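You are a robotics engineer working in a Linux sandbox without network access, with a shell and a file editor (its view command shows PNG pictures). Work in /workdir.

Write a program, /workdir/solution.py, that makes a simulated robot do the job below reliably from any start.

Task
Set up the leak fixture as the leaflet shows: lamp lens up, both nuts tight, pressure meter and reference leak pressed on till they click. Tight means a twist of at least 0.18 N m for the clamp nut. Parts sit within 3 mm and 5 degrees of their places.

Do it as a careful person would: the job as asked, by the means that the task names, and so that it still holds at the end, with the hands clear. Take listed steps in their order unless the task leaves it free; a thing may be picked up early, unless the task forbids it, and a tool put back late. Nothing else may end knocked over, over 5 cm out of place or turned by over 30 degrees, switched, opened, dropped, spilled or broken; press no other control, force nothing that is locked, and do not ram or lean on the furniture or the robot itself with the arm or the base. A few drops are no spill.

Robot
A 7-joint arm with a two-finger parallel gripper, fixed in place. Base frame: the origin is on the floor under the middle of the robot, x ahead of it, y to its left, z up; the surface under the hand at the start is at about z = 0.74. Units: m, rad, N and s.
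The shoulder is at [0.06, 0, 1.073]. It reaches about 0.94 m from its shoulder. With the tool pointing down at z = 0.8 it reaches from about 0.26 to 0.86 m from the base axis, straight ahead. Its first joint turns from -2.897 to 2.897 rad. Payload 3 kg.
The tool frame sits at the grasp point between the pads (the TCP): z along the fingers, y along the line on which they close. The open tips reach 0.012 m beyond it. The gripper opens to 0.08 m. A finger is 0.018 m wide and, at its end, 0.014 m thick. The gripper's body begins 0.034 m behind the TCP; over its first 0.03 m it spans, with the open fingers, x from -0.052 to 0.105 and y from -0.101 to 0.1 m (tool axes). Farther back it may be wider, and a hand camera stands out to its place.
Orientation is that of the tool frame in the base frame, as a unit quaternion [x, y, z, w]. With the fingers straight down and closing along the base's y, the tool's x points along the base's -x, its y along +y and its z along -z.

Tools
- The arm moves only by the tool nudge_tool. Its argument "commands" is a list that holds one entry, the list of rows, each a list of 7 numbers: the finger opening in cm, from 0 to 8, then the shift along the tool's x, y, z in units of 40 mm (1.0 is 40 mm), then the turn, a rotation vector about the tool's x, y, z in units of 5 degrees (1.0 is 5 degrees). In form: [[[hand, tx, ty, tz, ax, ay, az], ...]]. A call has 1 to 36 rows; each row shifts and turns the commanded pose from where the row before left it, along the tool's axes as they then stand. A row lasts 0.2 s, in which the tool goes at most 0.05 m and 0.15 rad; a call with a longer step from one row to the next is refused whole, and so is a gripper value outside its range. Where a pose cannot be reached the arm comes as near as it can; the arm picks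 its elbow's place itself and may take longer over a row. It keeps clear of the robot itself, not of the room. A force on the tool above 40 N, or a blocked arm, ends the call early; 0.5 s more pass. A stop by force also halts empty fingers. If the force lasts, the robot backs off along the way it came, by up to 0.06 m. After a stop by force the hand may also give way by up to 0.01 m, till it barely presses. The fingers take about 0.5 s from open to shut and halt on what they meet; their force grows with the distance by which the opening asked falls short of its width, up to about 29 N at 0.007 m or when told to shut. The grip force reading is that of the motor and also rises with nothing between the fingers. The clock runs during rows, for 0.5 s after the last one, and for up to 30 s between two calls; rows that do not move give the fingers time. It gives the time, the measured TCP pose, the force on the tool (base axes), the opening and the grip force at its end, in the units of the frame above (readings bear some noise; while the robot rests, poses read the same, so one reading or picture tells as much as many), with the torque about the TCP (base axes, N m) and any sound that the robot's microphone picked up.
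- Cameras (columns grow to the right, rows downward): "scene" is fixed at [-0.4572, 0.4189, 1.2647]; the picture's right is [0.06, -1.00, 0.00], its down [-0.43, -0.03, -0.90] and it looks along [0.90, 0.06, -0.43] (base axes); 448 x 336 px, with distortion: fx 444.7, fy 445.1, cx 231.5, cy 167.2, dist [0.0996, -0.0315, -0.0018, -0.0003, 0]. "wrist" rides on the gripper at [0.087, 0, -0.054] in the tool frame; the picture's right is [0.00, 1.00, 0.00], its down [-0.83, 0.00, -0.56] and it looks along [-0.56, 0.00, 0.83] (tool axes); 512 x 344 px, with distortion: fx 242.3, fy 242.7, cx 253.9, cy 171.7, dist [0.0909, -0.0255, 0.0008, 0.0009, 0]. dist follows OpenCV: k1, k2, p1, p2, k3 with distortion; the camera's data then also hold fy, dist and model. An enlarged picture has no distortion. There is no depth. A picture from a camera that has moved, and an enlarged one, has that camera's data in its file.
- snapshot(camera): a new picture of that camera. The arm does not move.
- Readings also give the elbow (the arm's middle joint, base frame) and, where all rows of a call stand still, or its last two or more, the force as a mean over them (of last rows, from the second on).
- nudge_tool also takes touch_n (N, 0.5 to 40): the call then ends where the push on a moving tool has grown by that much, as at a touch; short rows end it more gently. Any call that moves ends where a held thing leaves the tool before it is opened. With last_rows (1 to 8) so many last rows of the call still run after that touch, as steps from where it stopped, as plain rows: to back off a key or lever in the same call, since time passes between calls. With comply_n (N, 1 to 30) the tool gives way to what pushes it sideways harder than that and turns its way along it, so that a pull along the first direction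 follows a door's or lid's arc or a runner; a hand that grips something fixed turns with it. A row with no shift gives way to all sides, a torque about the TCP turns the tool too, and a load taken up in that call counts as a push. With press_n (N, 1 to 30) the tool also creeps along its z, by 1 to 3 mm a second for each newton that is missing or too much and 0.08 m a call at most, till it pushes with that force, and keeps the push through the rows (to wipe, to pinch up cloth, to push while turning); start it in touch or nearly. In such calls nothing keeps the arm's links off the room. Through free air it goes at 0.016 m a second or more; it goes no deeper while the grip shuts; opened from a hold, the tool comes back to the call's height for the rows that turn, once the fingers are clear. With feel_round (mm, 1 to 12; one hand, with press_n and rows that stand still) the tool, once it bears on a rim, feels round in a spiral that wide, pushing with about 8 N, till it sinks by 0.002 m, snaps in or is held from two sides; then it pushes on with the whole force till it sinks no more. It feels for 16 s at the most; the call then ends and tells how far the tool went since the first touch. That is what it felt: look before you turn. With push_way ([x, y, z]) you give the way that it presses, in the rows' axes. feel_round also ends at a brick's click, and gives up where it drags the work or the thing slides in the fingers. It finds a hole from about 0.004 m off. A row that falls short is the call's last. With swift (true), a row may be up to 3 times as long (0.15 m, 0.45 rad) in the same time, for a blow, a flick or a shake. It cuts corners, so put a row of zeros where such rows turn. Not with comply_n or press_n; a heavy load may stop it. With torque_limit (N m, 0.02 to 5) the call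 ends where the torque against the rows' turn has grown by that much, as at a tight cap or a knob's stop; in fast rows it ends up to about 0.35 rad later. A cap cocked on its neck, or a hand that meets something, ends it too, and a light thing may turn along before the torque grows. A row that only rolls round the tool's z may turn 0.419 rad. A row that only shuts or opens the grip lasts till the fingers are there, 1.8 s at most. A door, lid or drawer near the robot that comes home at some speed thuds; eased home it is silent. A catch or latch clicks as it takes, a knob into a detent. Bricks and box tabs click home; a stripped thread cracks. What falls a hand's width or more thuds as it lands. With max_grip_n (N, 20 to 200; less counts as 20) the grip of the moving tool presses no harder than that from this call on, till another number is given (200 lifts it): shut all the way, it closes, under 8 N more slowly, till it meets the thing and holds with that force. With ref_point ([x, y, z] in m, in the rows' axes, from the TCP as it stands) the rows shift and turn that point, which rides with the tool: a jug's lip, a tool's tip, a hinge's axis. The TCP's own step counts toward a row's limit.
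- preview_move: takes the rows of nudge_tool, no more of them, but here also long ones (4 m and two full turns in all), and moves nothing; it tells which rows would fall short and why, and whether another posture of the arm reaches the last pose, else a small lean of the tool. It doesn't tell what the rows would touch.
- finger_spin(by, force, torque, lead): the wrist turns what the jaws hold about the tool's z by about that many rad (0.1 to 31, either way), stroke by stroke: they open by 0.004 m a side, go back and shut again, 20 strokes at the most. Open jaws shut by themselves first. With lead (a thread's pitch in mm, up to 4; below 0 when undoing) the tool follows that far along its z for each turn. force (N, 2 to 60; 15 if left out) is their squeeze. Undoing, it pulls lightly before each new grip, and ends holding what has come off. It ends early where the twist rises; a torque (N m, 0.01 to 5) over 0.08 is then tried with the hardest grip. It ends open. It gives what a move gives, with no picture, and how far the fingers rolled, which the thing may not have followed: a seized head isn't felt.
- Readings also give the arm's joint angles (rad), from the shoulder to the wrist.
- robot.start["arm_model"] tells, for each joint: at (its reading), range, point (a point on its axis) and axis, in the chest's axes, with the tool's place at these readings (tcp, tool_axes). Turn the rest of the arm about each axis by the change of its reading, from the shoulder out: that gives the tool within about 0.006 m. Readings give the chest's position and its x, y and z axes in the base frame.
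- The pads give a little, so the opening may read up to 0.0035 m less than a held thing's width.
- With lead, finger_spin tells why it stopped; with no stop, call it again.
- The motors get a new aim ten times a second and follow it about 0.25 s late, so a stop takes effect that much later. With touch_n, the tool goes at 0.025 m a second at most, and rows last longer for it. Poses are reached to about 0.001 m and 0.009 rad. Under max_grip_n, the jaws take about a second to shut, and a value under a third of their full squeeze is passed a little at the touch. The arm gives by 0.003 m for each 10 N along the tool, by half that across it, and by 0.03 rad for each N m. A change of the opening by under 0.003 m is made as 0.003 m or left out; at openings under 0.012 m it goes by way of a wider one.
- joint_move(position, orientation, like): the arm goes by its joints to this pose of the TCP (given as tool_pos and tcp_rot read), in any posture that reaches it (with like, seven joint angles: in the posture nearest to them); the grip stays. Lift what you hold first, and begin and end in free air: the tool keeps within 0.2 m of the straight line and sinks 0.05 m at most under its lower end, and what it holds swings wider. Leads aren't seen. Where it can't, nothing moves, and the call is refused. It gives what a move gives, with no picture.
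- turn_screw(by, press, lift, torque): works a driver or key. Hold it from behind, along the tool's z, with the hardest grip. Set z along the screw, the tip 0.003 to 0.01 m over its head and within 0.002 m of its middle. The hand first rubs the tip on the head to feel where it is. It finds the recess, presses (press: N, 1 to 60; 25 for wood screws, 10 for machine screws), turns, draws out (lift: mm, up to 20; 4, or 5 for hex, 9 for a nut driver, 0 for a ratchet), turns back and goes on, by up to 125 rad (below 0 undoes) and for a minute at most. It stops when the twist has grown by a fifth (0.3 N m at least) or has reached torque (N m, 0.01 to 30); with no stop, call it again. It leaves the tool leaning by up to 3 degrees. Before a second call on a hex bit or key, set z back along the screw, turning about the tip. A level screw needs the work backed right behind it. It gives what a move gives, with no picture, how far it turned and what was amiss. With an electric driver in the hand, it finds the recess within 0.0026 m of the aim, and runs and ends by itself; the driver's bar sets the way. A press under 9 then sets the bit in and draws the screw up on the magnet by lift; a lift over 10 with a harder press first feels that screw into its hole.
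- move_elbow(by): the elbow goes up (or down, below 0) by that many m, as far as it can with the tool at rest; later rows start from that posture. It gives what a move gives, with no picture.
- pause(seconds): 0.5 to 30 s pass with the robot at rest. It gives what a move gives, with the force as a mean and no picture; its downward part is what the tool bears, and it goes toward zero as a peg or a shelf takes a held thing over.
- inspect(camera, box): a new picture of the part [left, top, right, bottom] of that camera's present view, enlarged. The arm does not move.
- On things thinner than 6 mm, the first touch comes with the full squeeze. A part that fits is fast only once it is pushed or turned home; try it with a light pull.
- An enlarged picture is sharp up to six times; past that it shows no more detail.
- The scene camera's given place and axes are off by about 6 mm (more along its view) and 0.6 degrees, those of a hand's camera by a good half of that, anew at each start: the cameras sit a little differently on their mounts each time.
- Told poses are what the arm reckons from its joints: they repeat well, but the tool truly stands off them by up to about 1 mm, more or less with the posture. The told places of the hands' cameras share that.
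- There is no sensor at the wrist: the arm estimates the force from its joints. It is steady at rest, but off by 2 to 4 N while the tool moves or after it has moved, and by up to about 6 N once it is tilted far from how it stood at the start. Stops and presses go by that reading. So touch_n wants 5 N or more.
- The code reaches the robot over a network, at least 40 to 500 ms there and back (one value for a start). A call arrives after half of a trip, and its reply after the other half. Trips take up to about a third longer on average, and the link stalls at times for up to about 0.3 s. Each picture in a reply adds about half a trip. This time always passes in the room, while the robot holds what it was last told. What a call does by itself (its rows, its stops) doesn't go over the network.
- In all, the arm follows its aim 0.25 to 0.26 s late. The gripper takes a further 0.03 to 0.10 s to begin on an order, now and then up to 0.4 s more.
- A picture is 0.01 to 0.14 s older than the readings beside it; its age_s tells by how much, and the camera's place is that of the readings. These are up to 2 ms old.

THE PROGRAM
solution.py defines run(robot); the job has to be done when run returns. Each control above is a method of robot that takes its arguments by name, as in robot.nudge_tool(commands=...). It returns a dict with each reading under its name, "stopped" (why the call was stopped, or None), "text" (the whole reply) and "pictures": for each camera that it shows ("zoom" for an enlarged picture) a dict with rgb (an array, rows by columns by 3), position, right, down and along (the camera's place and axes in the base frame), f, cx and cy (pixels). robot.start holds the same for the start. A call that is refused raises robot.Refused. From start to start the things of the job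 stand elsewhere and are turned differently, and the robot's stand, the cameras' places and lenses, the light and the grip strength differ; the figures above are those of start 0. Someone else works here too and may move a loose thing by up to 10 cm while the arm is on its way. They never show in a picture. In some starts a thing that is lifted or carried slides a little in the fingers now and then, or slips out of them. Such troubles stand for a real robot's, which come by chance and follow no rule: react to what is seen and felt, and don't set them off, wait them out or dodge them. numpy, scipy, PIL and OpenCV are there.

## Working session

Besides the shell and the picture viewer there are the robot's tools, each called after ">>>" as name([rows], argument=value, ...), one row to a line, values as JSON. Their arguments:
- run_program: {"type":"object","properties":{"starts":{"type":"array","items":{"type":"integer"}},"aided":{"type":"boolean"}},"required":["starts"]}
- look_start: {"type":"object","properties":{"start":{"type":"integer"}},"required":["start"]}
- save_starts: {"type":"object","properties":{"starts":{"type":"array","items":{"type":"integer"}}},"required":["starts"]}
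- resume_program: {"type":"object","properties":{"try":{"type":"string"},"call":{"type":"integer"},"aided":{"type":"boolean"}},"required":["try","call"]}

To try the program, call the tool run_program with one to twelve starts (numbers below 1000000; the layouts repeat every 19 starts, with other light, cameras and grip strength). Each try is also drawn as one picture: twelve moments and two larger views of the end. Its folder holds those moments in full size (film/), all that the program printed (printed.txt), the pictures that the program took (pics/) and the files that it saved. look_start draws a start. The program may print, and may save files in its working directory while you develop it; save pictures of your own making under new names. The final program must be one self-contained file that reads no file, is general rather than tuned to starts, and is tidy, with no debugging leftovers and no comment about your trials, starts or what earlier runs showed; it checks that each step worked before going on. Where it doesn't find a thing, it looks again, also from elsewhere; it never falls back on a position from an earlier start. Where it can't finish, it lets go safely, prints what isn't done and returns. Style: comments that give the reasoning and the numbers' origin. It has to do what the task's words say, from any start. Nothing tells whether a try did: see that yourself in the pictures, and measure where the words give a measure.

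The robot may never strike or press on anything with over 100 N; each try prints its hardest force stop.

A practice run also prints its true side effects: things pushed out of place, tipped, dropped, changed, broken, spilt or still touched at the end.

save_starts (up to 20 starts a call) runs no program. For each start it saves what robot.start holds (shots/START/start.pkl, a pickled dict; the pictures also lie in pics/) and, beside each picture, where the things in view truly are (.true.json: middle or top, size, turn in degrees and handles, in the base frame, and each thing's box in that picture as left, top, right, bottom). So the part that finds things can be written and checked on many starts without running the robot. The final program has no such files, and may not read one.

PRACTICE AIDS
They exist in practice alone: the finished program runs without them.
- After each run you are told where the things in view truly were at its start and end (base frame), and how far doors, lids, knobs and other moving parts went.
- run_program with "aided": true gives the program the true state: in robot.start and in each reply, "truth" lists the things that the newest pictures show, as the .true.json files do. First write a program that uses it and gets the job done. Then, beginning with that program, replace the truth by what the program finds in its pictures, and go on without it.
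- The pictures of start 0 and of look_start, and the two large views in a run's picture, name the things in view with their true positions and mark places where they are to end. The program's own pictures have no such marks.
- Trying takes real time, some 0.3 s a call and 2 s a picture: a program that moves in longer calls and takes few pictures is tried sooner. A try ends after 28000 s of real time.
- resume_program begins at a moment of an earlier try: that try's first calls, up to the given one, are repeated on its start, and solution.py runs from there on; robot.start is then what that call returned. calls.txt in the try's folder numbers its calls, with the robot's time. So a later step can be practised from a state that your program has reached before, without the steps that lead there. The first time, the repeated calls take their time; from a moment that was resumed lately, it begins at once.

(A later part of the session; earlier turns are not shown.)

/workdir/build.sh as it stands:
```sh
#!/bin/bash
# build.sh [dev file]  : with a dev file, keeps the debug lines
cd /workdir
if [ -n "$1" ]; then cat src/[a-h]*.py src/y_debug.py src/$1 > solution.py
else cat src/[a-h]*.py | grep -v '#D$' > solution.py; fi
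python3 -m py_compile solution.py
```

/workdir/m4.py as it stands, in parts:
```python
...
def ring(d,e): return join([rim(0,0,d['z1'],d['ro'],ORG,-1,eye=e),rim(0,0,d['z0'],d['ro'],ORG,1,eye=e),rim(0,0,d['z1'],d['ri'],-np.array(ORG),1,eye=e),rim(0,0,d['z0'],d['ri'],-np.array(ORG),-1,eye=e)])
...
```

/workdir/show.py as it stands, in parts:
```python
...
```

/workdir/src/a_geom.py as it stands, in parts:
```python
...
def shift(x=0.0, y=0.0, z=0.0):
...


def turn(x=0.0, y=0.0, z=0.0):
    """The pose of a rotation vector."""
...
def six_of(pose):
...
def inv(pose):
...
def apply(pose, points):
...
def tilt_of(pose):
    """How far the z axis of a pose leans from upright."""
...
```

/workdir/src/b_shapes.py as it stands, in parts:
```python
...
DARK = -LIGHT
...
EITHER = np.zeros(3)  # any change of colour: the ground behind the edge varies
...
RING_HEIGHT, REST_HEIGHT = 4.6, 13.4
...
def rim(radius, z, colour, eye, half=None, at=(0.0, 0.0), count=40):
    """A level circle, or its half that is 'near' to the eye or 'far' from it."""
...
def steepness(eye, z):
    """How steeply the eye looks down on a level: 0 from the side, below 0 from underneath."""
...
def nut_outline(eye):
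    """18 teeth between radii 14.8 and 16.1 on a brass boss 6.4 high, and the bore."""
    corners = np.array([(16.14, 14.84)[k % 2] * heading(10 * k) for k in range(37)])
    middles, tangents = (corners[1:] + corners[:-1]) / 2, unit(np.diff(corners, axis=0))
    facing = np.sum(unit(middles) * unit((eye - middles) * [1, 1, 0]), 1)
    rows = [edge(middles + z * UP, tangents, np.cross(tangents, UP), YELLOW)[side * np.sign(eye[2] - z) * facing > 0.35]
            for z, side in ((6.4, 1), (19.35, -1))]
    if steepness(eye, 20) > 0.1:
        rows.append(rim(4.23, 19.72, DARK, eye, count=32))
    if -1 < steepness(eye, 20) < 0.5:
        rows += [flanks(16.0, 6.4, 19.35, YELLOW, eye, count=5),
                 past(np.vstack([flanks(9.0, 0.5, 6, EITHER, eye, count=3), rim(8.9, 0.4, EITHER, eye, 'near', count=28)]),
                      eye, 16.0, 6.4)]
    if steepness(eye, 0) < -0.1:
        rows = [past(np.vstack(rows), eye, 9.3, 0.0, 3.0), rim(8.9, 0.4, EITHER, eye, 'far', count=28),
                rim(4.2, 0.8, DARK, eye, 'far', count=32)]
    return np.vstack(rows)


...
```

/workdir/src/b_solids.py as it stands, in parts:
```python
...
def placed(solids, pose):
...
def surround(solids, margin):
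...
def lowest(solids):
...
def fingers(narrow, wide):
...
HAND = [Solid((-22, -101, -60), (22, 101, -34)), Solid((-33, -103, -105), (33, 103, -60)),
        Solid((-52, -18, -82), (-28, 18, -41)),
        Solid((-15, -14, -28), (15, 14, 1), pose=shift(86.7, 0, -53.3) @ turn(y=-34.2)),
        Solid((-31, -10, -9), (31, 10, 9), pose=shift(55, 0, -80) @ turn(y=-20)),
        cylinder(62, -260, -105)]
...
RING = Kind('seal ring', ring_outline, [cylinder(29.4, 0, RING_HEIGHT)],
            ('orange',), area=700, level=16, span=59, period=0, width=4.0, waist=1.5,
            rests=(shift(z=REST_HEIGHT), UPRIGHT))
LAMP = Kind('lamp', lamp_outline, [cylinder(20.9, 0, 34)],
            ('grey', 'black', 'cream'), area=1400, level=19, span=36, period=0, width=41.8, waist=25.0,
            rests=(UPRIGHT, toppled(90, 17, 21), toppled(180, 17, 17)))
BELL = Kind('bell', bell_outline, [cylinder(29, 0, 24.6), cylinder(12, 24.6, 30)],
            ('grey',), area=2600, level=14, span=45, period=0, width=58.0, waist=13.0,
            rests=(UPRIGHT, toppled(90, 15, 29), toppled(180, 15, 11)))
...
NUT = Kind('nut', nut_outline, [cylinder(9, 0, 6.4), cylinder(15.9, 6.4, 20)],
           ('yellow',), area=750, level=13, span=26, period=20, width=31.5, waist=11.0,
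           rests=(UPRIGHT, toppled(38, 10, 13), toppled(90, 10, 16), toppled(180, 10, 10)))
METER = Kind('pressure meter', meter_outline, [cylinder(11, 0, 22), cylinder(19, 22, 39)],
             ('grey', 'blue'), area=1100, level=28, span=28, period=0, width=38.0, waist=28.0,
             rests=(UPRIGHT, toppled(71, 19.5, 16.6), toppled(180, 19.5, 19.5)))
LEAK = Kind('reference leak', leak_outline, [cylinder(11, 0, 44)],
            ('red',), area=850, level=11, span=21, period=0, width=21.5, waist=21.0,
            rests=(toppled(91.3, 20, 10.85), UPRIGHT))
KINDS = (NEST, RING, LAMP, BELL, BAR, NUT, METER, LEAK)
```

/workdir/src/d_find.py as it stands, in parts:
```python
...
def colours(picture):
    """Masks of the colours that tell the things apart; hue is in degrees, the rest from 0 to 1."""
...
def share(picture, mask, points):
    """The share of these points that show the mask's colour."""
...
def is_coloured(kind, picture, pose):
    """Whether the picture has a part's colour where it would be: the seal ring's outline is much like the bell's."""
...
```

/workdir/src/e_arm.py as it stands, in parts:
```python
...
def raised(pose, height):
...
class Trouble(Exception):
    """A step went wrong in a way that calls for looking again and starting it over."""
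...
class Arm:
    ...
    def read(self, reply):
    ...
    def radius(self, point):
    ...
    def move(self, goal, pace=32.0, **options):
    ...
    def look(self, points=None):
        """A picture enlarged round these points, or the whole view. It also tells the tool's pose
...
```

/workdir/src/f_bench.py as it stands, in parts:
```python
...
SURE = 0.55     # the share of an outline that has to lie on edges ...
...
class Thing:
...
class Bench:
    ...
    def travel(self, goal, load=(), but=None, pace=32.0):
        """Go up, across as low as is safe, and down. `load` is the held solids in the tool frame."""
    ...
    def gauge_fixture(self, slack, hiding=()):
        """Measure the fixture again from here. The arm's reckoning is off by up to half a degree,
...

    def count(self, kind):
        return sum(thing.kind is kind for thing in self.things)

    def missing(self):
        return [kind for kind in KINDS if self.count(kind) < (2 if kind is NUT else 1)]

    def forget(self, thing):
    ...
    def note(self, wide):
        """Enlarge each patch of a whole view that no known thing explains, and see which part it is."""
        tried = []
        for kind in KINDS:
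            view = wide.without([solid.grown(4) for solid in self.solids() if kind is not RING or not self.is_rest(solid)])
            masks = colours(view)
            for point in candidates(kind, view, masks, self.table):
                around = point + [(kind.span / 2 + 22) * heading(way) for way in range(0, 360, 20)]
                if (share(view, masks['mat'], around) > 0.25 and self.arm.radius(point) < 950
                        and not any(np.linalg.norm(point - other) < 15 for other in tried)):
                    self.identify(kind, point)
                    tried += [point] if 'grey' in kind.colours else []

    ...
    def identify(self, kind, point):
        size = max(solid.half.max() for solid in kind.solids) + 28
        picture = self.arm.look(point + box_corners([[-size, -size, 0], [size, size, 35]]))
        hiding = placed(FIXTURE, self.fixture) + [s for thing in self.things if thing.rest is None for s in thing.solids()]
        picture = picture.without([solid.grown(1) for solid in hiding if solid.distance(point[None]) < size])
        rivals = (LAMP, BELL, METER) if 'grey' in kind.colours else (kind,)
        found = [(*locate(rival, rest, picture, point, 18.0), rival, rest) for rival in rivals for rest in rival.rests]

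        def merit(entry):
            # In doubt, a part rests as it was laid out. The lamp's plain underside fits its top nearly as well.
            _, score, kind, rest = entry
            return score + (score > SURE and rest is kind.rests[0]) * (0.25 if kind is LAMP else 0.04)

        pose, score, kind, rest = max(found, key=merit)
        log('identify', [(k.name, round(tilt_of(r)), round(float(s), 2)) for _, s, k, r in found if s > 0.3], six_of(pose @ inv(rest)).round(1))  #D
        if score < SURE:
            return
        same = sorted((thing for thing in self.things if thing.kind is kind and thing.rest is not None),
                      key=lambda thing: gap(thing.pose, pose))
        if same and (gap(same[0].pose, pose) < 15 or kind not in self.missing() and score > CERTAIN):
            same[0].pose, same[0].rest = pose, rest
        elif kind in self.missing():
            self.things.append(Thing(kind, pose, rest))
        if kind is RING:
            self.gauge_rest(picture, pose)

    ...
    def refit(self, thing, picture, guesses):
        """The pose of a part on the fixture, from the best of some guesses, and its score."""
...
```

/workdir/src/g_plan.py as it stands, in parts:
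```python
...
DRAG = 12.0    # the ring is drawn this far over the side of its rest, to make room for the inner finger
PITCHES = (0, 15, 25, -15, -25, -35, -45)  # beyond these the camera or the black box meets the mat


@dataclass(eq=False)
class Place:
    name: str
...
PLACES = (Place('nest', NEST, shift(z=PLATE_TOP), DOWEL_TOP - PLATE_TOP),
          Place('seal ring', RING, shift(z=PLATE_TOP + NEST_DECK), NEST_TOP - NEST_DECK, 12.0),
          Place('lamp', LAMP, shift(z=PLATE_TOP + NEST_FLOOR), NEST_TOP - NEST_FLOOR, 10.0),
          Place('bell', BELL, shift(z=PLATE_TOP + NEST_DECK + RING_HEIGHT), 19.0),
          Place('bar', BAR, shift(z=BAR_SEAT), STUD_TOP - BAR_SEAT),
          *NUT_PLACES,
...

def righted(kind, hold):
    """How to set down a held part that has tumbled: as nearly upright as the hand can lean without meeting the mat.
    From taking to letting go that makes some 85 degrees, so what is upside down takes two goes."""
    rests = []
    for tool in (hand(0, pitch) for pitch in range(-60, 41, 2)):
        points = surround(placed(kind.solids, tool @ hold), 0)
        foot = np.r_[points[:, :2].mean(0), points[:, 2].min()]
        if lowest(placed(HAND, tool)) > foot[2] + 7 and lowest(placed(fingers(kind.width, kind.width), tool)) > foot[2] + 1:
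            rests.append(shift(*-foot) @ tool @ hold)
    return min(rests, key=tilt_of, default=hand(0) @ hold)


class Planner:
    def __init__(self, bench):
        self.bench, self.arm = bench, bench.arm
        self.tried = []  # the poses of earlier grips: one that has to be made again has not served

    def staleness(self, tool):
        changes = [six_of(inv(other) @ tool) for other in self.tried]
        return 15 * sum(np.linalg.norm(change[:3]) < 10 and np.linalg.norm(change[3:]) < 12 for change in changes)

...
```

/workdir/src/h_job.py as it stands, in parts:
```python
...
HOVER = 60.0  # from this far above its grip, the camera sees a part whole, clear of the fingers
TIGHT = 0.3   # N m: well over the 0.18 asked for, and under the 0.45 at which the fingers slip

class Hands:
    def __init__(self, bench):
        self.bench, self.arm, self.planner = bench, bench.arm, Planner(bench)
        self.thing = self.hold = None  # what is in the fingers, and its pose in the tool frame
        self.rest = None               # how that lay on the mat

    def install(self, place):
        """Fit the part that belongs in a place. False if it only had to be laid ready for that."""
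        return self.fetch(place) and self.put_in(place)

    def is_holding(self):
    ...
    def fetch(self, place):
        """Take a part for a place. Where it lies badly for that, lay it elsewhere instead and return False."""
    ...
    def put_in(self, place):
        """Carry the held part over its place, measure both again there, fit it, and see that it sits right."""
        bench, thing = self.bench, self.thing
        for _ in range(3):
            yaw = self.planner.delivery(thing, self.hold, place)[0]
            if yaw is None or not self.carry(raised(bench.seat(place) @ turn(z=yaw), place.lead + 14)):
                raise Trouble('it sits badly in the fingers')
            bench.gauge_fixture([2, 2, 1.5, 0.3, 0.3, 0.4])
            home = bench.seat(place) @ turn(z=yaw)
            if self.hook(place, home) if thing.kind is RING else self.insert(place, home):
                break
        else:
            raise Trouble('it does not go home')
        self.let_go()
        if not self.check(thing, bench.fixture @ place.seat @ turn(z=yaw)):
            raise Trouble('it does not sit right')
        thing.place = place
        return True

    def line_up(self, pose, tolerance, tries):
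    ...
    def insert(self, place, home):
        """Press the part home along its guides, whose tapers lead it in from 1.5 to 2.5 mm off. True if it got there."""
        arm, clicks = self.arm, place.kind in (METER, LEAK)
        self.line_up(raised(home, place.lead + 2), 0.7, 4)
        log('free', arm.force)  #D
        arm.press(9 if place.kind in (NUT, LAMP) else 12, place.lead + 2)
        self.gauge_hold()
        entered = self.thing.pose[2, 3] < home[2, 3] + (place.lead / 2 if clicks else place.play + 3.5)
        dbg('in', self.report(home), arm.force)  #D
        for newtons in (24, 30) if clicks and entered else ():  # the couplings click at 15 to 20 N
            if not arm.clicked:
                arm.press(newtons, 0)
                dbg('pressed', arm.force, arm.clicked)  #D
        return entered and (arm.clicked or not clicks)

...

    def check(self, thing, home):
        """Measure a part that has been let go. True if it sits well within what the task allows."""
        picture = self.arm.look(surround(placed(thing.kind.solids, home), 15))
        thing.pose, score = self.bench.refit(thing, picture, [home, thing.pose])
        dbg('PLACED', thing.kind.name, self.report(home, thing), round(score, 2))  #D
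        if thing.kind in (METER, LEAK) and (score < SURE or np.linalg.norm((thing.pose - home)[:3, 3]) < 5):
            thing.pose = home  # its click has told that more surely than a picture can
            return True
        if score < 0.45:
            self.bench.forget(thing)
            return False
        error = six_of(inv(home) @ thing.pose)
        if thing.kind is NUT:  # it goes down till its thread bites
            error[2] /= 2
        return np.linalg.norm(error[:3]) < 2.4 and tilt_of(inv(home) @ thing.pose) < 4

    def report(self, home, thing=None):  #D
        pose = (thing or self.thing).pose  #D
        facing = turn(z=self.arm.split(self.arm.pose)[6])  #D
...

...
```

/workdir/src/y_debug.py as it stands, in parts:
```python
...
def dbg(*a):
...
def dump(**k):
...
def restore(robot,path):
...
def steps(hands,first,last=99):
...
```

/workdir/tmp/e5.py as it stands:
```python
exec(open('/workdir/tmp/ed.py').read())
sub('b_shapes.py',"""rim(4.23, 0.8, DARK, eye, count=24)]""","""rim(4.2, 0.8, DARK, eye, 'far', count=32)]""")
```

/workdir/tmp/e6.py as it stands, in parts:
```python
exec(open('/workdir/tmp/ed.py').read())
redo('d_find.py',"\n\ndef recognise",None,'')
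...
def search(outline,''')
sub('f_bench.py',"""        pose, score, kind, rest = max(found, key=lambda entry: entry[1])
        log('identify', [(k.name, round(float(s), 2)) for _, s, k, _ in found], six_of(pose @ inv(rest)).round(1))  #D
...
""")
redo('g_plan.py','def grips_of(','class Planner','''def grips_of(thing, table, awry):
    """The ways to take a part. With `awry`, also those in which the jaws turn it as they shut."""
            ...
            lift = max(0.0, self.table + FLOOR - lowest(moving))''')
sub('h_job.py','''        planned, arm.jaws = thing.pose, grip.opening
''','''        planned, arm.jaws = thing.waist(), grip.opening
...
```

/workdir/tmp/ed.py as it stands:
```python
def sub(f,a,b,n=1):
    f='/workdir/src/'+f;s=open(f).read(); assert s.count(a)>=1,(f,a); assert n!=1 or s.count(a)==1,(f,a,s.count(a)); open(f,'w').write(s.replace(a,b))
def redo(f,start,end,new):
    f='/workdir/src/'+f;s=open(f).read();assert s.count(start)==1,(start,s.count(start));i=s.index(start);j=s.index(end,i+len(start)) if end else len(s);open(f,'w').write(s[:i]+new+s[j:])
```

```bash
cd /workdir && cat runs/038_start51/dbg.txt | cut -c1-160; grep identify runs/038_start51/log.txt | cut -c1-200
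```

```text
 233.5 plan nut False (25, 0) 0 166 r 658
 242.9 gauge nut [-0.4 -0.6 -0.  -0.   0.  -0.5] 0.97
 248.1 closed 30.8 31.1 [1.3 0.6 2.8]
 249.3 hold 0.73 [ 0.7  0.3 -0.2  1.2 -1.5  2.3]
 249.3 aside 105
 298.6 plan nut False (30, 180) 0 33 r 568
 306.5 gauge nut [  1.2   0.8  -0.4   1.7  -0.2 -14. ] 0.92
 321.7 closed 30.4 30.8 [-0.6 -0.9  0.7]
 322.9 hold 0.6 [-1.   1.3  1.3 -2.3 -0.   1.4]
 322.9 aside 12
 341.4 plan nut True (0, 0) 0 0 r 564
 347.3 gauge nut [ 0.6  0.1 -0.1  0.   0.   0. ] 1.0
 353.0 closed 30.8 30.7 [ 1.6 -1.   0.5]
 357.8 fixture [ 0.25 -0.63 -0.2  -0.11 -0.07  0.05] 0.95
 362.9 in [-0.2  0.1  0.2  0.   0.3 -0.3] [-1.6 -2.5  8.7]
 366.4 PLACED nut [ 0.   0.  -0.3  0.1  0.4 -0.4] 1.0
 233.5 identify [] [ 583.9 -108.6  740.6    0.     0.     0. ]
 233.5 identify [] [748.8 130.9 740.7   0.    0.   -1. ]
 233.5 identify [('nut', 0, 0.68), ('nut', 38, 0.46), ('nut', 180, 0.95)] [663.  263.5 741.2  -0.    0.    2. ]
 233.5 identify [] [894.6 278.6 740.8   0.    0.    6.3]
 284.2 identify [] [468.   -6.9 740.6   0.    0.    0. ]
 284.2 identify [] [316.  308.3 740.6   0.    0.    0. ]
 284.2 identify [] [480.9  34.5 740.6   0.    0.    0. ]
 284.2 identify [] [323.3 297.7 740.6   0.    0.    0. ]
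 298.6 identify [] [513.9 -53.2 740.4   0.    0.   50.8]
 298.6 identify [('nut', 90, 0.79)] [ 570.8  233.5  742.5    4.8  -18.4 -149.8]
 298.6 identify [] [738.3 429.4 740.6   0.    0.    4.2]
 298.6 identify [] [993.5 -14.3 740.6   0.    0.    0. ]
 306.5 identify [('lamp', 90, 0.31)] [811.3 195.7 740.    0.    0.   51.2]
 306.5 identify [] [ 769.4  303.5  740.5    0.    -0.  -139.7]
 306.5 identify [] [696.7 366.7 740.5  -0.   -0.  158.3]
 306.5 identify [] [839.9 271.2 740.5   0.    0.   -0. ]
 306.5 identify [] [795.9 335.4 740.4   0.    0.    0. ]
 306.5 identify [] [728.5 351.6 740.6   0.    0.    0. ]
 306.5 identify [] [ 759.1  189.2  741.1   -0.    -0.  -109.7]
 306.5 identify [] [722.9 284.3 740.6   0.    0.   -0. ]
 306.5 identify [] [667.7 332.2 739.8   0.    0.    0. ]
 329.7 identify [] [387.6  71.7 740.6   0.    0.    0. ]
 341.4 identify [] [510.7 -50.2 740.5   0.    0.   50.9]
 341.4 identify [('nut', 0, 1.0), ('nut', 38, 0.5), ('nut', 90, 0.3)] [570.2 241.6 741.4   0.    0.   -0.1]
 341.4 identify [] [1020.3  -34.1  740.6    0.     0.     0. ]
```

```bash
cd /workdir && awk '$1>=298 && $1<=324' runs/038_start51/log.txt | grep -v identify | cut -c1-170; python3 show.py 038_start51
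```

```text
 298.6 stop [ 1.1 -1.4  1.2 -0.5 -0.1 -0. ] [ 0.9 -0.6  0.5]
 298.6 plan nut False (30, 180) 0 33 r 568
 298.6 travel [269 227 170 113]
 298.6 #215 nudge_tool {} 9 -> 306.5 0.0457 0.0 [0.1, -0.5, 0.4] [0.02, -0.07, -0.02] q4 2.464 
 306.5 stop [-1.2 -1.5 -0.7  0.1 -0.3 -0.4] [ 0.1 -0.5  0.4]
 306.5 gauge nut [  1.2   0.8  -0.4   1.7  -0.2 -14. ] 0.92
 306.5 #227 nudge_tool {} 3 -> 318.2 0.0457 0.0 [1.7, -1.4, 0.9] [0.19, 0.12, 0.18] q4 2.424 
 318.2 #228 nudge_tool {'touch_n': 8} 9 -> 320.6 0.0457 0.1 [-0.5, -0.9, 0.7] [0.06, -0.1, 0.07] q4 2.391 
 320.6 close [-0.16  0.12  0.05] [ 0.78  1.19 -0.47  0.05  0.25 -0.  ] 0.4
 320.6 #230 nudge_tool {'max_grip_n': 200} 1 -> 321.7 0.0304 30.8 [-0.6, -0.9, 0.7] [0.08, -0.12, 0.07] q4 2.391 
 321.7 closed 30.4 30.8 [-0.6 -0.9  0.7]
 321.7 #231 nudge_tool {} 3 -> 322.9 0.0304 31.2 [-0.2, -0.8, -0.2] [0.06, -0.12, -0.09] q4 2.405 
 322.9 hold [-11.36   0.13  15.26] [-1.02  1.32  1.28 -2.35 -0.02  1.42] 0.6 30.4
 322.9 hold [-10.3   -0.31  20.9 ] [-2.84  0.92  3.58  1.48 21.74 -0.95] 0.5 30.4
 322.9 hold 0.6 [-1.   1.3  1.3 -2.3 -0.   1.4]
 322.9 aside 12
 322.9 travel [74 75 76 75 74 74 73 71]
 322.9 #233 nudge_tool {} 25 -> 329.7 0.0304 31.0 [0.1, 0.1, -0.3] [0.29, -0.04, 0.14] q4 1.365 
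0 233.5 lamp 0.00 | 1 233.5 lamp 0.00 | 2 233.5 lamp 0.00 | 3 233.5 lamp 0.00 | 4 233.5 bell 0.00 | 5 233.5 bell 0.00 | 6 233.5 bell 0.00 | 7 233.5 meter 0.00 | 8 233.5 meter 0.00 | 9 233.5 meter 0.00 | 10 233.5 nut 0.20 | 11 233.5 nut 0.20 | 12 233.5 nut 0.19 | 13 233.5 nut 0.25 | 14 233.5 nut 0.68 | 15 233.5 nut 0.46 | 16 233.5 nut 0.29 | 17 233.5 nut 0.95 | 18 233.5 nut 0.20 | 19 233.5 nut 0.20 | 20 233.5 nut 0.11 | 21 233.5 nut 0.17 | 22 242.9 nut 0.97 | 23 247.0 nut 0.67 | 24 249.3 nut 0.73 | 25 249.3 nut 0.53 | 26 284.2 nut 0.83 | 27 284.2 lamp 0.00 | 28 284.2 lamp 0.00 | 29 284.2 lamp 0.00 | 30 284.2 lamp 0.00 | 31 284.2 bell 0.00 | 32 284.2 bell 0.00 | 33 284.2 bell 0.00 | 34 284.2 meter 0.00 | 35 284.2 meter 0.00 | 36 284.2 meter 0.00 | 37 284.2 lamp 0.00 | 38 284.2 lamp 0.00 | 39 284.2 lamp 0.00 | 40 284.2 lamp 0.00 | 41 284.2 bell 0.00 | 42 284.2 bell 0.00 | 43 284.2 bell 0.00 | 44 284.2 meter 0.00 | 45 284.2 meter 0.00 | 46 284.2 meter 0.00 | 47 284.2 lamp 0.00 | 48 284.2 lamp 0.00 | 49 284.2 lamp 0.00 | 50 284.2 lamp 0.00 | 51 284.2 bell 0.00 | 52 284.2 bell 0.00 | 53 284.2 bell 0.00 | 54 284.2 meter 0.00 | 55 284.2 meter 0.00 | 56 284.2 meter 0.00 | 57 284.2 lamp 0.00 | 58 284.2 lamp 0.00 | 59 284.2 lamp 0.00 | 60 284.2 lamp 0.00 | 61 284.2 bell 0.00 | 62 284.2 bell 0.00 | 63 284.2 bell 0.00 | 64 284.2 meter 0.00 | 65 284.2 meter 0.00 | 66 284.2 meter 0.00 | 67 298.6 lamp 0.00 | 68 298.6 lamp 0.00 | 69 298.6 lamp 0.00 | 70 298.6 lamp 0.00 | 71 298.6 bell 0.00 | 72 298.6 bell 0.27 | 73 298.6 bell 0.00 | 74 298.6 meter 0.00 | 75 298.6 meter 0.00 | 76 298.6 meter 0.00 | 77 298.6 nut 0.25 | 78 298.6 nut 0.25 | 79 298.6 nut 0.79 | 80 298.6 nut 0.14 | 81 298.6 nut 0.24 | 82 298.6 nut 0.20 | 83 298.6 nut 0.11 | 84 298.6 nut 0.15 | 85 298.6 lamp 0.00 | 86 298.6 lamp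 0.00 | 87 298.6 lamp 0.00 | 88 298.6 lamp 0.00 | 89 298.6 bell 0.00 | 90 298.6 bell 0.00 | 91 298.6 bell 0.00 | 92 298.6 meter 0.00 | 93 298.6 meter 0.00 | 94 298.6 meter 0.00 | 95 306.5 lamp 0.28 | 96 306.5 lamp 0.31 | 97 306.5 lamp 0.12 | 98 306.5 lamp 0.25 | 99 306.5 bell 0.21 | 100 306.5 bell 0.19 | 101 306.5 bell 0.10 | 102 306.5 meter 0.23 | 103 306.5 meter 0.12 | 104 306.5 meter 0.00 | 105 306.5 lamp 0.19 | 106 306.5 lamp 0.00 | 107 306.5 lamp 0.00 | 108 306.5 lamp 0.21 | 109 306.5 bell 0.29 | 110 306.5 bell 0.20 | 111 306.5 bell 0.24 | 112 306.5 meter 0.20 | 113 306.5 meter 0.22 | 114 306.5 meter 0.00 | 115 306.5 lamp 0.13 | 116 306.5 lamp 0.15 | 117 306.5 lamp 0.00 | 118 306.5 lamp 0.28 | 119 306.5 bell 0.31 | 120 306.5 bell 0.16 | 121 306.5 bell 0.15 | 122 306.5 meter 0.12 | 123 306.5 meter 0.26 | 124 306.5 meter 0.00 | 125 306.5 lamp 0.00 | 126 306.5 lamp 0.00 | 127 306.5 lamp 0.00 | 128 306.5 lamp 0.00 | 129 306.5 bell 0.00 | 130 306.5 bell 0.00 | 131 306.5 bell 0.14 | 132 306.5 meter 0.00 | 133 306.5 meter 0.22 | 134 306.5 meter 0.29 | 135 306.5 lamp 0.22 | 136 306.5 lamp 0.26 | 137 306.5 lamp 0.07 | 138 306.5 lamp 0.27 | 139 306.5 bell 0.22 | 140 306.5 bell 0.11 | 141 306.5 bell 0.28 | 142 306.5 meter 0.18 | 143 306.5 meter 0.00 | 144 306.5 meter 0.12 | 145 306.5 lamp 0.16 | 146 306.5 lamp 0.00 | 147 306.5 lamp 0.00 | 148 306.5 lamp 0.00 | 149 306.5 bell 0.27 | 150 306.5 bell 0.12 | 151 306.5 bell 0.17 | 152 306.5 meter 0.13 | 153 306.5 meter 0.00 | 154 306.5 meter 0.00 | 155 306.5 lamp 0.12 | 156 306.5 lamp 0.23 | 157 306.5 lamp 0.17 | 158 306.5 lamp 0.14 | 159 306.5 bell 0.17 | 160 306.5 bell 0.20 | 161 306.5 bell 0.23 | 162 306.5 meter 0.13 | 163 306.5 meter 0.00 | 164 306.5 meter 0.00 | 165 306.5 lamp 0.19 | 166 306.5 lamp 0.00 | 167 306.5 lamp 0.00 |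 168 306.5 lamp 0.00 | 169 306.5 bell 0.25 | 170 306.5 bell 0.00 | 171 306.5 bell 0.12 | 172 306.5 meter 0.15 | 173 306.5 meter 0.00 | 174 306.5 meter 0.00 | 175 306.5 lamp 0.16 | 176 306.5 lamp 0.00 | 177 306.5 lamp 0.00 | 178 306.5 lamp 0.17 | 179 306.5 bell 0.23 | 180 306.5 bell 0.23 | 181 306.5 bell 0.15 | 182 306.5 meter 0.19 | 183 306.5 meter 0.00 | 184 306.5 meter 0.00 | 185 306.5 nut 0.92 | 186 320.6 nut 0.40 | 187 322.9 nut 0.60 | 188 322.9 nut 0.50 | 189 329.7 nut 1.00 | 190 329.7 lamp 0.00 | 191 329.7 lamp 0.00 | 192 329.7 lamp 0.00 | 193 329.7 lamp 0.00 | 194 329.7 bell 0.00 | 195 329.7 bell 0.00 | 196 329.7 bell 0.00 | 197 329.7 meter 0.00 | 198 329.7 meter 0.00 | 199 329.7 meter 0.00 | 200 341.4 lamp 0.00 | 201 341.4 lamp 0.00 | 202 341.4 lamp 0.00 | 203 341.4 lamp 0.00 | 204 341.4 bell 0.00 | 205 341.4 bell 0.24 | 206 341.4 bell 0.00 | 207 341.4 meter 0.00 | 208 341.4 meter 0.00 | 209 341.4 meter 0.00 | 210 341.4 nut 1.00 | 211 341.4 nut 0.50 | 212 341.4 nut 0.30 | 213 341.4 nut 0.25 | 214 341.4 lamp 0.00 | 215 341.4 lamp 0.00 | 216 341.4 lamp 0.00 | 217 341.4 lamp 0.00 | 218 341.4 bell 0.00 | 219 341.4 bell 0.00 | 220 341.4 bell 0.00 | 221 341.4 meter 0.00 | 222 341.4 meter 0.00 | 223 341.4 meter 0.00 | 224 347.3 nut 1.00 | 225 351.3 nut 0.93 | 226 354.2 nut 0.98 | 227 357.8 nut 0.96 | 228 357.8 fixture 0.95 | 229 362.9 nut 0.98 | 230 366.4 nut 1.00 | 231 366.4 nut 1.00
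```

```bash
cd /workdir && python3 show.py 038_start51 23,24,26,185,186,187 0.85 3
```

```text
(no output)
```

View /workdir/tmp/a.png

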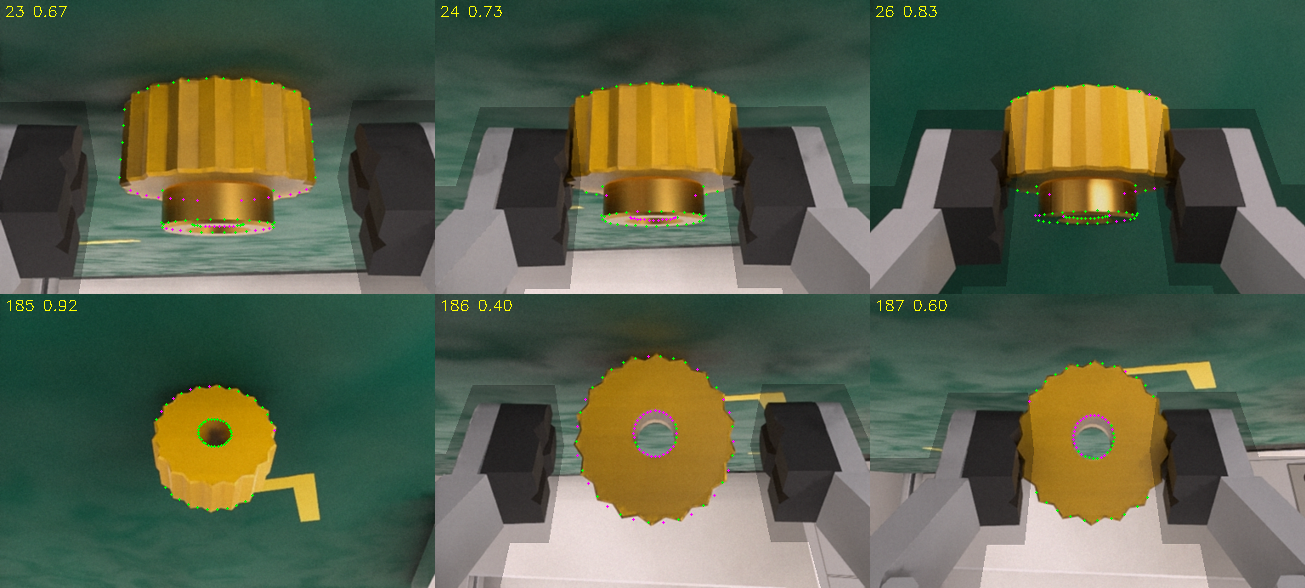

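```bash
cd /workdir && cat runs/035_start38/dbg.txt | cut -c1-160 | sed -n 8,40p; grep -n "CHECKPOINT" runs/035_start38/log.txt; grep -h "hook\|PLACED seal" runs/03[345]_*/dbg.txt | cut -c1-100; python3 show.py 035_start38 | tr '|' '\n' | grep ring | tr '\n' '|'
```

```text
  61.7 plan seal ring True (-1, 0, 12.0) 0.0 10 r 767
  69.0 gauge seal ring [-0.1  0.9 -0.4  0.   0.   0. ] 0.94
  79.0 closed 4.3 22.5 [1.2 0.7 1. ]
  87.3 fixture [-0.55 -0.62 -0.47 -0.11 -0.16  0.03] 0.88
 101.4 hold 0.78 [-0.  -0.3 -0.5  0.9 -0.5 -0. ]
 101.4 hook 7.1 [ 0.7 -1.3 12.5 -8.  -0.6  0.1]
 106.2 PLACED seal ring [-0.1 -1.2 12.7 -7.8  0.6  0.1] 0.64
 106.2 TROUBLE it does not sit right
 108.7 plan seal ring True (-1, 0, 12.0) 0.0 18 r 674
 113.5 gauge seal ring [-0.7 -1.  -0.2 -2.3  4.   0.5] 0.57
 122.9 closed 0.0 0.0 [-0.4  1.3  0.1]
 124.2 TROUBLE the fingers did not shut on it
 126.3 plan seal ring True (-1, 0, 12.0) 0.0 20 r 673
 131.0 gauge seal ring [ 1.  -0.8 -1.3  0.7  0.1 -0. ] 0.08
 131.0 TROUBLE it is not where it was
1:   0.0 CHECKPOINT 0 0
21:  24.5 CHECKPOINT 1 24
51:  61.7 CHECKPOINT 2 46
 102.8 hook 6.7 [ 0.2  0.9 11.6  7.1  0.6  0.2]
 107.8 PLACED seal ring [ 0.6  1.1  0.4  0.  -0.2  0. ] 0.96
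 103.0 hook 7.1 [-0.4 -1.4 11.8 -7.3  0.1  0.1]
 107.9 PLACED seal ring [-0.6 -0.2  0.4  0.1  0.2 -0. ] 0.98
 105.1 hook 5.4 [-0.2  1.3 10.4  5.7  0.2  0.2]
 109.1 PLACED seal ring [ 0.2  1.2  0.3 -0.   0.  -0. ] 0.96
  90.2 hook 8.3 [ 0.4  0.8 12.4  9.4 -0.2 -0.1]
  94.1 PLACED seal ring [ 0.7  0.6  0.4  0.1 -0.2  0. ] 0.98
 111.1 hook 7.6 [-0.1 -1.4 12.5 -8.  -0.   0.2]
 116.5 PLACED seal ring [-0.1  0.   0.7 -0.1 -0.   0. ] 0.98
  73.8 hook 7.8 [ 0.6 -0.5 12.  -8.1 -0.2  0. ]
  77.4 PLACED seal ring [ 0.6 -0.7  0.4  0.  -0.2  0. ] 1.0
  73.6 hook 7.8 [ 0.5  1.1 12.4  8.1 -0.2 -0.1]
  76.8 PLACED seal ring [ 0.8  1.6  0.7  0.1 -0.2  0. ] 0.98
  78.7 hook 6.1 [-0.1 -1.1 10.3 -6.8  0.   0.2]
  82.4 PLACED seal ring [ 0.  -1.3  0.3 -0.   0.1 -0. ] 0.96
  86.8 hook 6.8 [ 0.   0.1 11.   6.9  0.1  0. ]
  91.0 PLACED seal ring [ 0.7  0.9  0.6  0.  -0.2  0. ] 0.98
  72.1 hook 7.6 [ 1.4 -0.2 11.5 -8.2 -0.   0.4]
  75.8 PLACED seal ring [ 0.8 -0.6  0.3 -0.2  0.1 -0. ] 0.98
  97.0 hook 7.2 [ 1.1  1.2 11.9  7.9 -0.1  0.2]
 101.5 PLACED seal ring [ 0.2  0.8  0.7  0.1 -0.4  0. ] 0.98
 101.4 hook 7.1 [ 0.7 -1.3 12.5 -8.  -0.6  0.1]
 106.2 PLACED seal ring [-0.1 -1.2 12.7 -7.8  0.6  0.1] 0.64
  86.9 hook 2.2 [ 0.4  0.3 10.8  2.5 -0.1  0.3]
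  90.9 PLACED seal ring [ 1.   0.1  0.8  0.1  0.  -0. ] 0.98
  82.1 hook 7.6 [-0.4  1.2 11.8  8.1 -0.   0.1]
  85.5 PLACED seal ring [-0.4  0.9  0.5 -0.  -0.1 -0. ] 0.98
 119.2 hook 7.3 [ 0.4  1.1 11.9  7.7 -0.2  0.4]
 123.3 PLACED seal ring [-0.4  1.3  0.4  0.  -0.1  0. ] 0.98
  69.6 hook 4.9 [ 0.3  0.   9.7 -5.3 -0.2  0.4]
  73.5 PLACED seal ring [ 0.2 -1.   0.5  0.1 -0.   0. ] 0.96
 119.6 hook 10.4 [-0.7 -0.2 14.  -8.6 -1.   0.5]
 124.2 PLACED seal ring [-0.3 -0.2  0.7  0.1  0.3 -0. ] 0.98
  75.6 hook 7.4 [ 0.7 -1.  11.7 -7.9 -0.1  0.3]
  79.2 PLACED seal ring [-1.  -0.2  0.4 -0.2 -0.3 -0. ] 1.0
  89.6 hook 7.9 [-0.1  1.4 12.7  8.4 -0.2  0.3]
  93.7 PLACED seal ring [ 0.4  0.9  0.5  0.1 -0.2  0. ] 0.96
  96.4 hook 8.4 [ 0.1 -1.1 12.8 -8.1  0.   0.1]
 101.2 PLACED seal ring [ 0.8 -0.6  0.6 -0.1 -0.3 -0. ] 0.98
 105.7 hook 7.3 [-0.1  1.6 11.8  7.5  0.1  0.1]
 110.8 PLACED seal ring [ 0.2  1.   0.3  0.1 -0.2  0. ] 0.98
  84.4 hook 7.0 [-0.3 -1.2 11.  -7.5  0.3 -0.1]
  88.8 PLACED seal ring [ 0.2 -0.   0.4 -0.  -0.3 -0. ] 0.98
 111.1 hook 7.1 [ 0.4  1.1 11.1  7.4 -0.2  0.3]
 116.6 PLACED seal ring [-0.1  0.3  0.1  0.  -0.1  0. ] 0.94
 3 7.7 ring 1.00 | 4 7.7 ring 0.44 | 35 69.0 ring 0.94 | 36 69.0 ring 0.22 | 37 80.5 ring 0.93 | 38 87.3 ring 0.91 | 40 101.4 ring 0.78 | 41 101.4 ring 0.78 | 42 106.2 ring 0.00 | 43 106.2 ring 0.64 | 44 113.5 ring 0.57 | 45 131.0 ring 0.08 |
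```

```bash
cd /workdir && python3 show.py 035_start38 38,40,43,44,45 1.0 3; awk '$1>=87 && $1<=107' runs/035_start38/log.txt | cut -c1-190
```

```text
  87.3 hold [-0.13 26.98  9.86] [0.03 0.03 0.   0.04 0.08 0.  ] 0.91 4.3
  87.3 fixture [-0.55 -0.62 -0.47 -0.11 -0.16  0.03] 0.88
  87.3 #61 nudge_tool {} 7 -> 90.5 0.0043 21.9 [0.4, -0.7, 0.9] [0.04, 0.22, 0.02] q4 1.691 
  90.5 stop [-0.7  0.8 -1.2  0.3 -0.2  0. ] [ 0.4 -0.7  0.9]
  90.5 line_up [ 1.51 -1.14 -1.21]
  90.5 #63 nudge_tool {} 1 -> 92.0 0.0043 22.3 [-0.2, 0.5, 0.6] [-0.07, 0.16, 0.09] q4 1.689 
  92.0 line_up [0.38 0.69 0.42]
  92.0 #65 nudge_tool {} 1 -> 93.5 0.0043 22.3 [0.0, 1.1, -0.2] [-0.19, 0.03, -0.05] q4 1.686 
  93.5 stop [ 1.1 -0.5  1.1 -0.2  0.  -0.1] [ 0.   1.1 -0.2]
  93.5 line_up [-0.74  0.69  0.32]
  93.5 #67 nudge_tool {} 1 -> 95.0 0.0043 22.4 [0.9, 0.8, 1.0] [-0.14, 0.09, 0.04] q4 1.684 
  95.0 line_up [ 0.1  -0.82 -0.08]
  95.0 #69 nudge_tool {} 1 -> 96.5 0.0043 21.8 [0.8, 1.0, 1.6] [-0.18, 0.16, 0.02] q4 1.688 
  96.5 line_up [-0.05  0.09 -0.08]
  96.5 #71 nudge_tool {'touch_n': 6} 8 -> 99.4 0.0043 22.4 [0.6, -1.0, 6.4] [-0.13, 0.26, 0.06] q4 1.684 
  99.4 #72 nudge_tool {} 6 -> 101.4 0.0043 21.9 [-1.1, -0.6, 1.7] [-0.03, 0.13, -0.01] q4 1.676 
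 101.4 hold [-0.17 26.65  9.72] [-0.02 -0.3  -0.55  0.87 -0.51 -0.  ] 0.78 4.3
 101.4 hold [-0.08 26.59  9.65] [ 0.06 -0.35 -0.65  0.92 -0.5  -0.  ] 0.78 4.3
 101.4 hold 0.78 [-0.  -0.3 -0.5  0.9 -0.5 -0. ]
 101.4 hook 7.1 [ 0.7 -1.3 12.5 -8.  -0.6  0.1]
 101.4 #74 nudge_tool {} 1 -> 103.1 0.0043 21.8 [1.3, -0.4, 0.3] [-0.14, 0.2, -0.03] q4 1.677 
 103.1 #75 nudge_tool {} 1 -> 104.3 0.0143 0.0 [1.3, -0.4, 0.5] [-0.14, 0.2, -0.02] q4 1.677 
 104.3 #76 nudge_tool {} 5 -> 106.2 0.0143 0.0 [0.8, 0.7, -1.0] [-0.18, -0.01, 0.0] q4 1.696 
 106.2 PLACED seal ring [-0.1 -1.2 12.7 -7.8  0.6  0.1] 0.64
 106.2 TROUBLE it does not sit right
 106.2 #78 nudge_tool {} 6 -> 108.7 0.0143 0.1 [0.4, 0.7, 0.5] [-0.22, 0.19, -0.07] q4 1.696 
```

View /workdir/tmp/a.png

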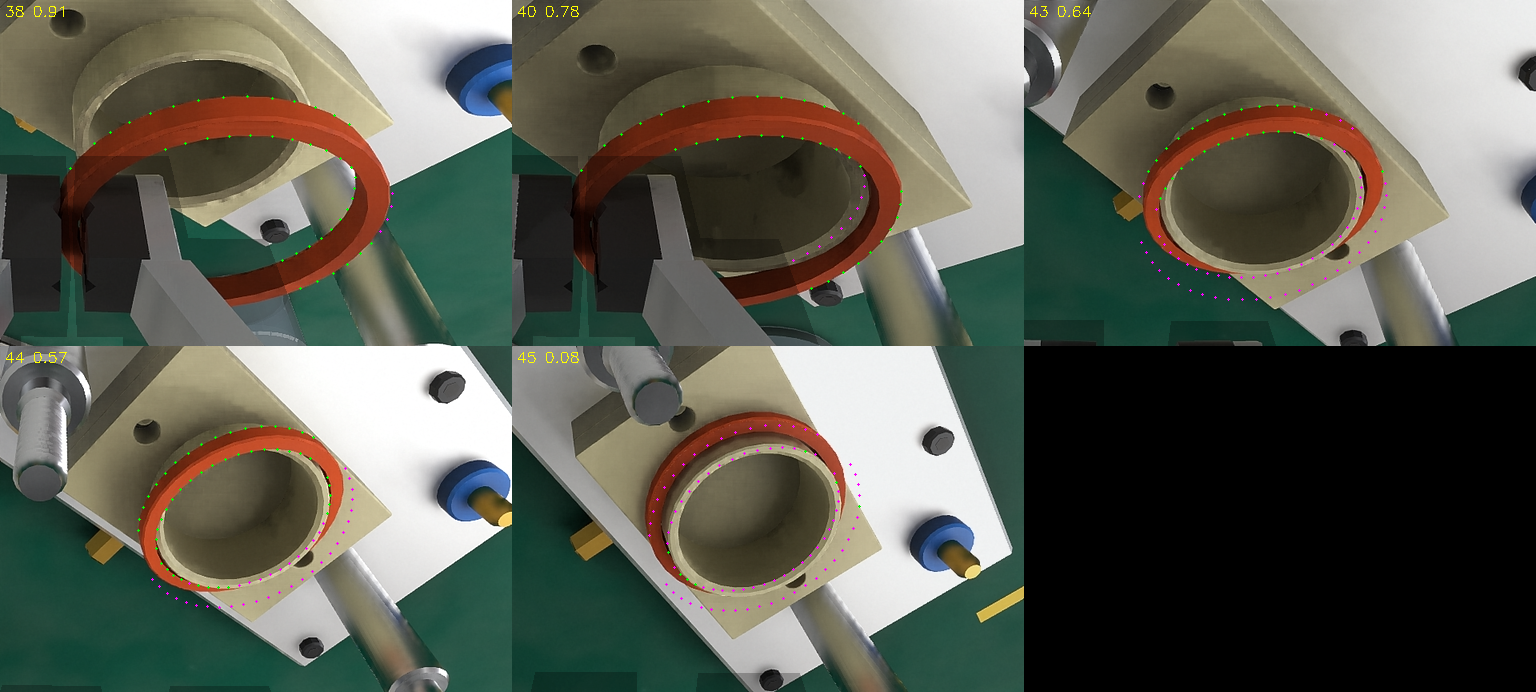

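```bash
cd /workdir && cat > tmp/e7.py <<'EOF'
exec(open('/workdir/tmp/ed.py').read())
sub('b_shapes.py',"""        rows.append(rim(4.23, 19.72, DARK, eye, count=32))
""","""        rows.append(rim(4.23, 19.72, DARK if steepness(eye, 20) < 3 else EITHER, eye, count=32))  # or light shows through
""")
redo('g_plan.py','def righted(','class Planner','''def righted(kind, hold):
    """How to set down a held part that has tumbled: as nearly upright as the hand can lean without meeting the mat.
    From taking to letting go that makes some 80 degrees, so what is upside down takes two goes."""
    held, rests = surround(placed(kind.solids, hold), 0), []
    for tool, depth in LEANS:
        points = apply(tool, held)
        if points[:, 2].min() < depth or abs(tool[0, 2]) < 0.01:
            rests.append(shift(*-points[:, :2].mean(0), -points[:, 2].min()) @ tool @ hold)
    return min(rests, key=tilt_of)


''')
sub('g_plan.py','''beyond these the camera or the black box meets the mat
''','''beyond these the camera or the black box meets the mat
# Attitudes of the hand, and how far under the TCP the mat has to be to leave it 7 mm and the fingers 1 mm.
LEANS = [(tool, min(lowest(placed(HAND, tool)) - 7, lowest(placed(fingers(0, 0), tool)) - 1))
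         for tool in (hand(0, pitch) for pitch in range(-60, 41, 2))]
''')
sub('f_bench.py','''    def count(self, kind):
        return sum(thing.kind is kind for thing in self.things)

    def missing(self):
        return [kind for kind in KINDS if self.count(kind) < (2 if kind is NUT else 1)]
''','''    def missing(self, things=None):
        """The kinds of part that are lacking among some things, or among all that are known."""
        kinds = [thing.kind for thing in (self.things if things is None else things)]
        return [kind for kind in KINDS if kinds.count(kind) < (2 if kind is NUT else 1)]

    def unfitted(self):
        return self.missing([thing for thing in self.things if thing.place])
''')
sub('f_bench.py','''        for kind in KINDS:
            view =''','''        for kind in self.unfitted():
            view =''')
sub('f_bench.py','''                if (share(view, masks['mat'], around) > 0.25 and self.arm.radius(point) < 950
''','''                if (share(view, masks['mat'], around) > 0.25 and self.arm.radius(point) < 950
                        and steepness(view.camera[:3, 3] - point, 0) > 0.4  # at a flat angle the mat glares
''')
sub('f_bench.py','''        rivals = (LAMP, BELL, METER) if 'grey' in kind.colours else (kind,)
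''','''        rivals = [rival for rival in self.unfitted() if rival.colours[0] == kind.colours[0]]
''')
sub('h_job.py','''        return self.fetch(place) and self.put_in(place)
''','''        return self.has_settled(place) or self.fetch(place) and self.put_in(place)
''')
sub('h_job.py','''        if not self.check(thing, bench.fixture @ place.seat @ turn(z=yaw)):
            raise Trouble('it does not sit right')
        thing.place = place
        return True
''','''        if not self.check(thing, place, yaw):
            raise Trouble('it does not sit right')
        return True

    def has_settled(self, place):
        """A part that went missing at its place, or sat askew there, may yet have slid home."""
        arm, bench, kind = self.arm, self.bench, place.kind
        astray = [thing for thing in bench.things if thing.kind is kind and thing.rest is None and not thing.place]
        if place is not self.visited or kind in CLICKING or not (astray or kind in bench.missing()):
            return False
        seat = bench.seat(place)
        if not astray:
            astray.append(Thing(kind, seat, None))
            bench.things += astray
        arm.jaws = 53.0  # 1.5 mm clear of the collar on either side
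        bench.travel(raised(seat, kind.waist + 65) @ hand(90))
        if kind is RING and is_coloured(RING, arm.look(surround(placed(kind.solids, seat), 15)), raised(seat, 6)):
            self.tamp(astray[0], seat)
        return self.check(astray[0], place, 0.0)

    def tamp(self, ring, seat):
        """The ring hangs on the collar's rim: push it down with a fingertip on either side, twice, crosswise."""
        arm, bench = self.arm, self.bench
        bench.gauge_fixture([2, 2, 1.5, 0.3, 0.3, 0.4])
        for facing in (55, 125):  # any more crosswise, and the hand would meet the posts
            tool = raised(bench.seat(self.visited), RING_HEIGHT + 13) @ hand(facing)
            arm.move(raised(tool, 45), 16.0)
            arm.move(raised(tool, 18), 8.0)
            arm.line_up(raised(tool, 18), [0.7, 0.7, 2.0], 3)
            arm.move(raised(arm.aim, -18), 2.0, touch_n=8)
            dbg('tamp', (arm.pose - tool)[:3, 3].round(1), arm.force)  #D
            arm.move(raised(tool, 45), 12.0)
        ring.pose = seat
''')
sub('h_job.py','''        bench, thing = self.bench, self.thing
        for _ in range(3):
            yaw =''','''        bench, thing, self.visited = self.bench, self.thing, place
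        for _ in range(3):
            yaw =''')
sub('h_job.py','''        self.rest = None               # how that lay on the mat
''','''        self.rest = None               # how that lay on the mat
        self.visited = None            # the last place to which a part was carried
''')
redo('h_job.py','    def check(self, thing, home):','    def report(','''    def check(self, thing, place, yaw):
        """Measure a part that has been let go. It counts as fitted if it sits well within what the task allows."""
        home = self.bench.fixture @ place.seat @ turn(z=yaw)
        picture = self.arm.look(surround(placed(thing.kind.solids, home), 15))
        thing.pose, score = self.bench.refit(thing, picture, [home, thing.pose])
        dbg('PLACED', thing.kind.name, self.report(home, thing), round(score, 2))  #D
        error = six_of(inv(home) @ thing.pose)[:3] / [1, 1, 2 if thing.kind is NUT else 1]  # a nut sinks till its thread bites
        if thing.kind in CLICKING and (score < SURE or np.linalg.norm(error) < 5):
            thing.pose, thing.place = home, place  # its click has told that more surely than a picture can
        elif score < SURE:
            self.bench.forget(thing)
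        elif np.linalg.norm(error) < 2.4 and tilt_of(inv(home) @ thing.pose) < 4:
            thing.place = place
        return thing.place is place

''')
sub('h_job.py',"place.kind in (METER, LEAK)","place.kind in CLICKING")
sub('h_job.py','''TIGHT = 0.3 ''','''CLICKING = (METER, LEAK)
TIGHT = 0.3 ''')
EOF
python3 tmp/e7.py; grep -h PLACED runs/03[345]_*/dbg.txt | awk '{k=$3; s=$NF; if(!(k in m)||s<m[k]) m[k]=s; n[k]=n[k]" "s} END{for(k in m) print k,m[k],n[k]}' | cut -c1-200
cat > src/z_t.py <<'EOF'


def run(robot):
    hands=restore(robot,'035_start38/cp_2.pkl');arm=hands.arm;bench=hands.bench
    arm.read(robot.start);arm.aim=arm.pose
    bench.forget([t for t in bench.things if t.kind is RING][0]);hands.visited=PLACES[1]
    try:
        steps(hands,2,3)
        for k in (2,3,4,5):
            hands.visited=place=PLACES[k];t=[t for t in bench.things if t.kind is place.kind and not t.place][0]
            bench.things.remove(t);print(place.name,hands.has_settled(place))
            bench.things=[x for x in bench.things if x.rest is not None or x.place]+[t]
            steps(hands,k+1,k+2)
    finally: dump()
EOF
./build.sh z_t.py
```

```text
bell 0.85  0.91 0.92 0.92 0.86 0.9 0.97 0.89 0.91 0.9 0.87 0.9 0.89 0.91 0.91 0.95 0.92 0.91 0.91 0.87 0.95 0.85 0.86
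nut 0.98  1.0 1.0 1.0 1.0 1.0 1.0 1.0 1.0 1.0 1.0 1.0 1.0 1.0 0.98 1.0 1.0 1.0 1.0 1.0 1.0 1.0 1.0 1.0 1.0 1.0 1.0 1.0 1.0 1.0 1.0 1.0 1.0 0.98 1.0 1.0 1.0 1.0 1.0 1.0 1.0 1.0
reference 0.88  0.92 0.95 0.93 0.92 0.95 0.95 0.96 0.94 0.94 0.94 0.93 0.95 0.96 0.92 0.88 0.92 0.94 0.94 0.96 0.94
pressure 0.75  0.89 0.89 0.88 0.91 0.79 0.78 0.91 0.9 0.83 0.83 0.89 0.88 0.92 0.9 0.88 0.75 0.8 0.92 0.89 0.92 0.82 0.85
nest 0.83  0.91 0.83 0.88 0.91 0.91 0.92 0.92 0.9 0.93 0.87 0.9 0.92 0.93 0.92 0.87 0.94 0.91 0.91 0.86 0.92 0.9 0.91 0.88 0.84
lamp 0.99  1.0 1.0 1.0 1.0 1.0 1.0 1.0 1.0 0.99 1.0 1.0 0.99 1.0 1.0 1.0 1.0 1.0 1.0 1.0 1.0 1.0 1.0
seal 0.64  0.96 0.98 0.96 0.98 0.98 1.0 0.98 0.96 0.98 0.98 0.98 0.64 0.98 0.98 0.98 0.96 0.98 1.0 0.96 0.98 0.98 0.98 0.94
bar 0.87  0.91 0.91 0.87 0.88 0.95 0.9 0.96 0.92 0.89 0.93 0.98 0.92 0.92 0.91 0.92 0.9 0.95 0.88 0.93 0.9 0.95 0.88
```

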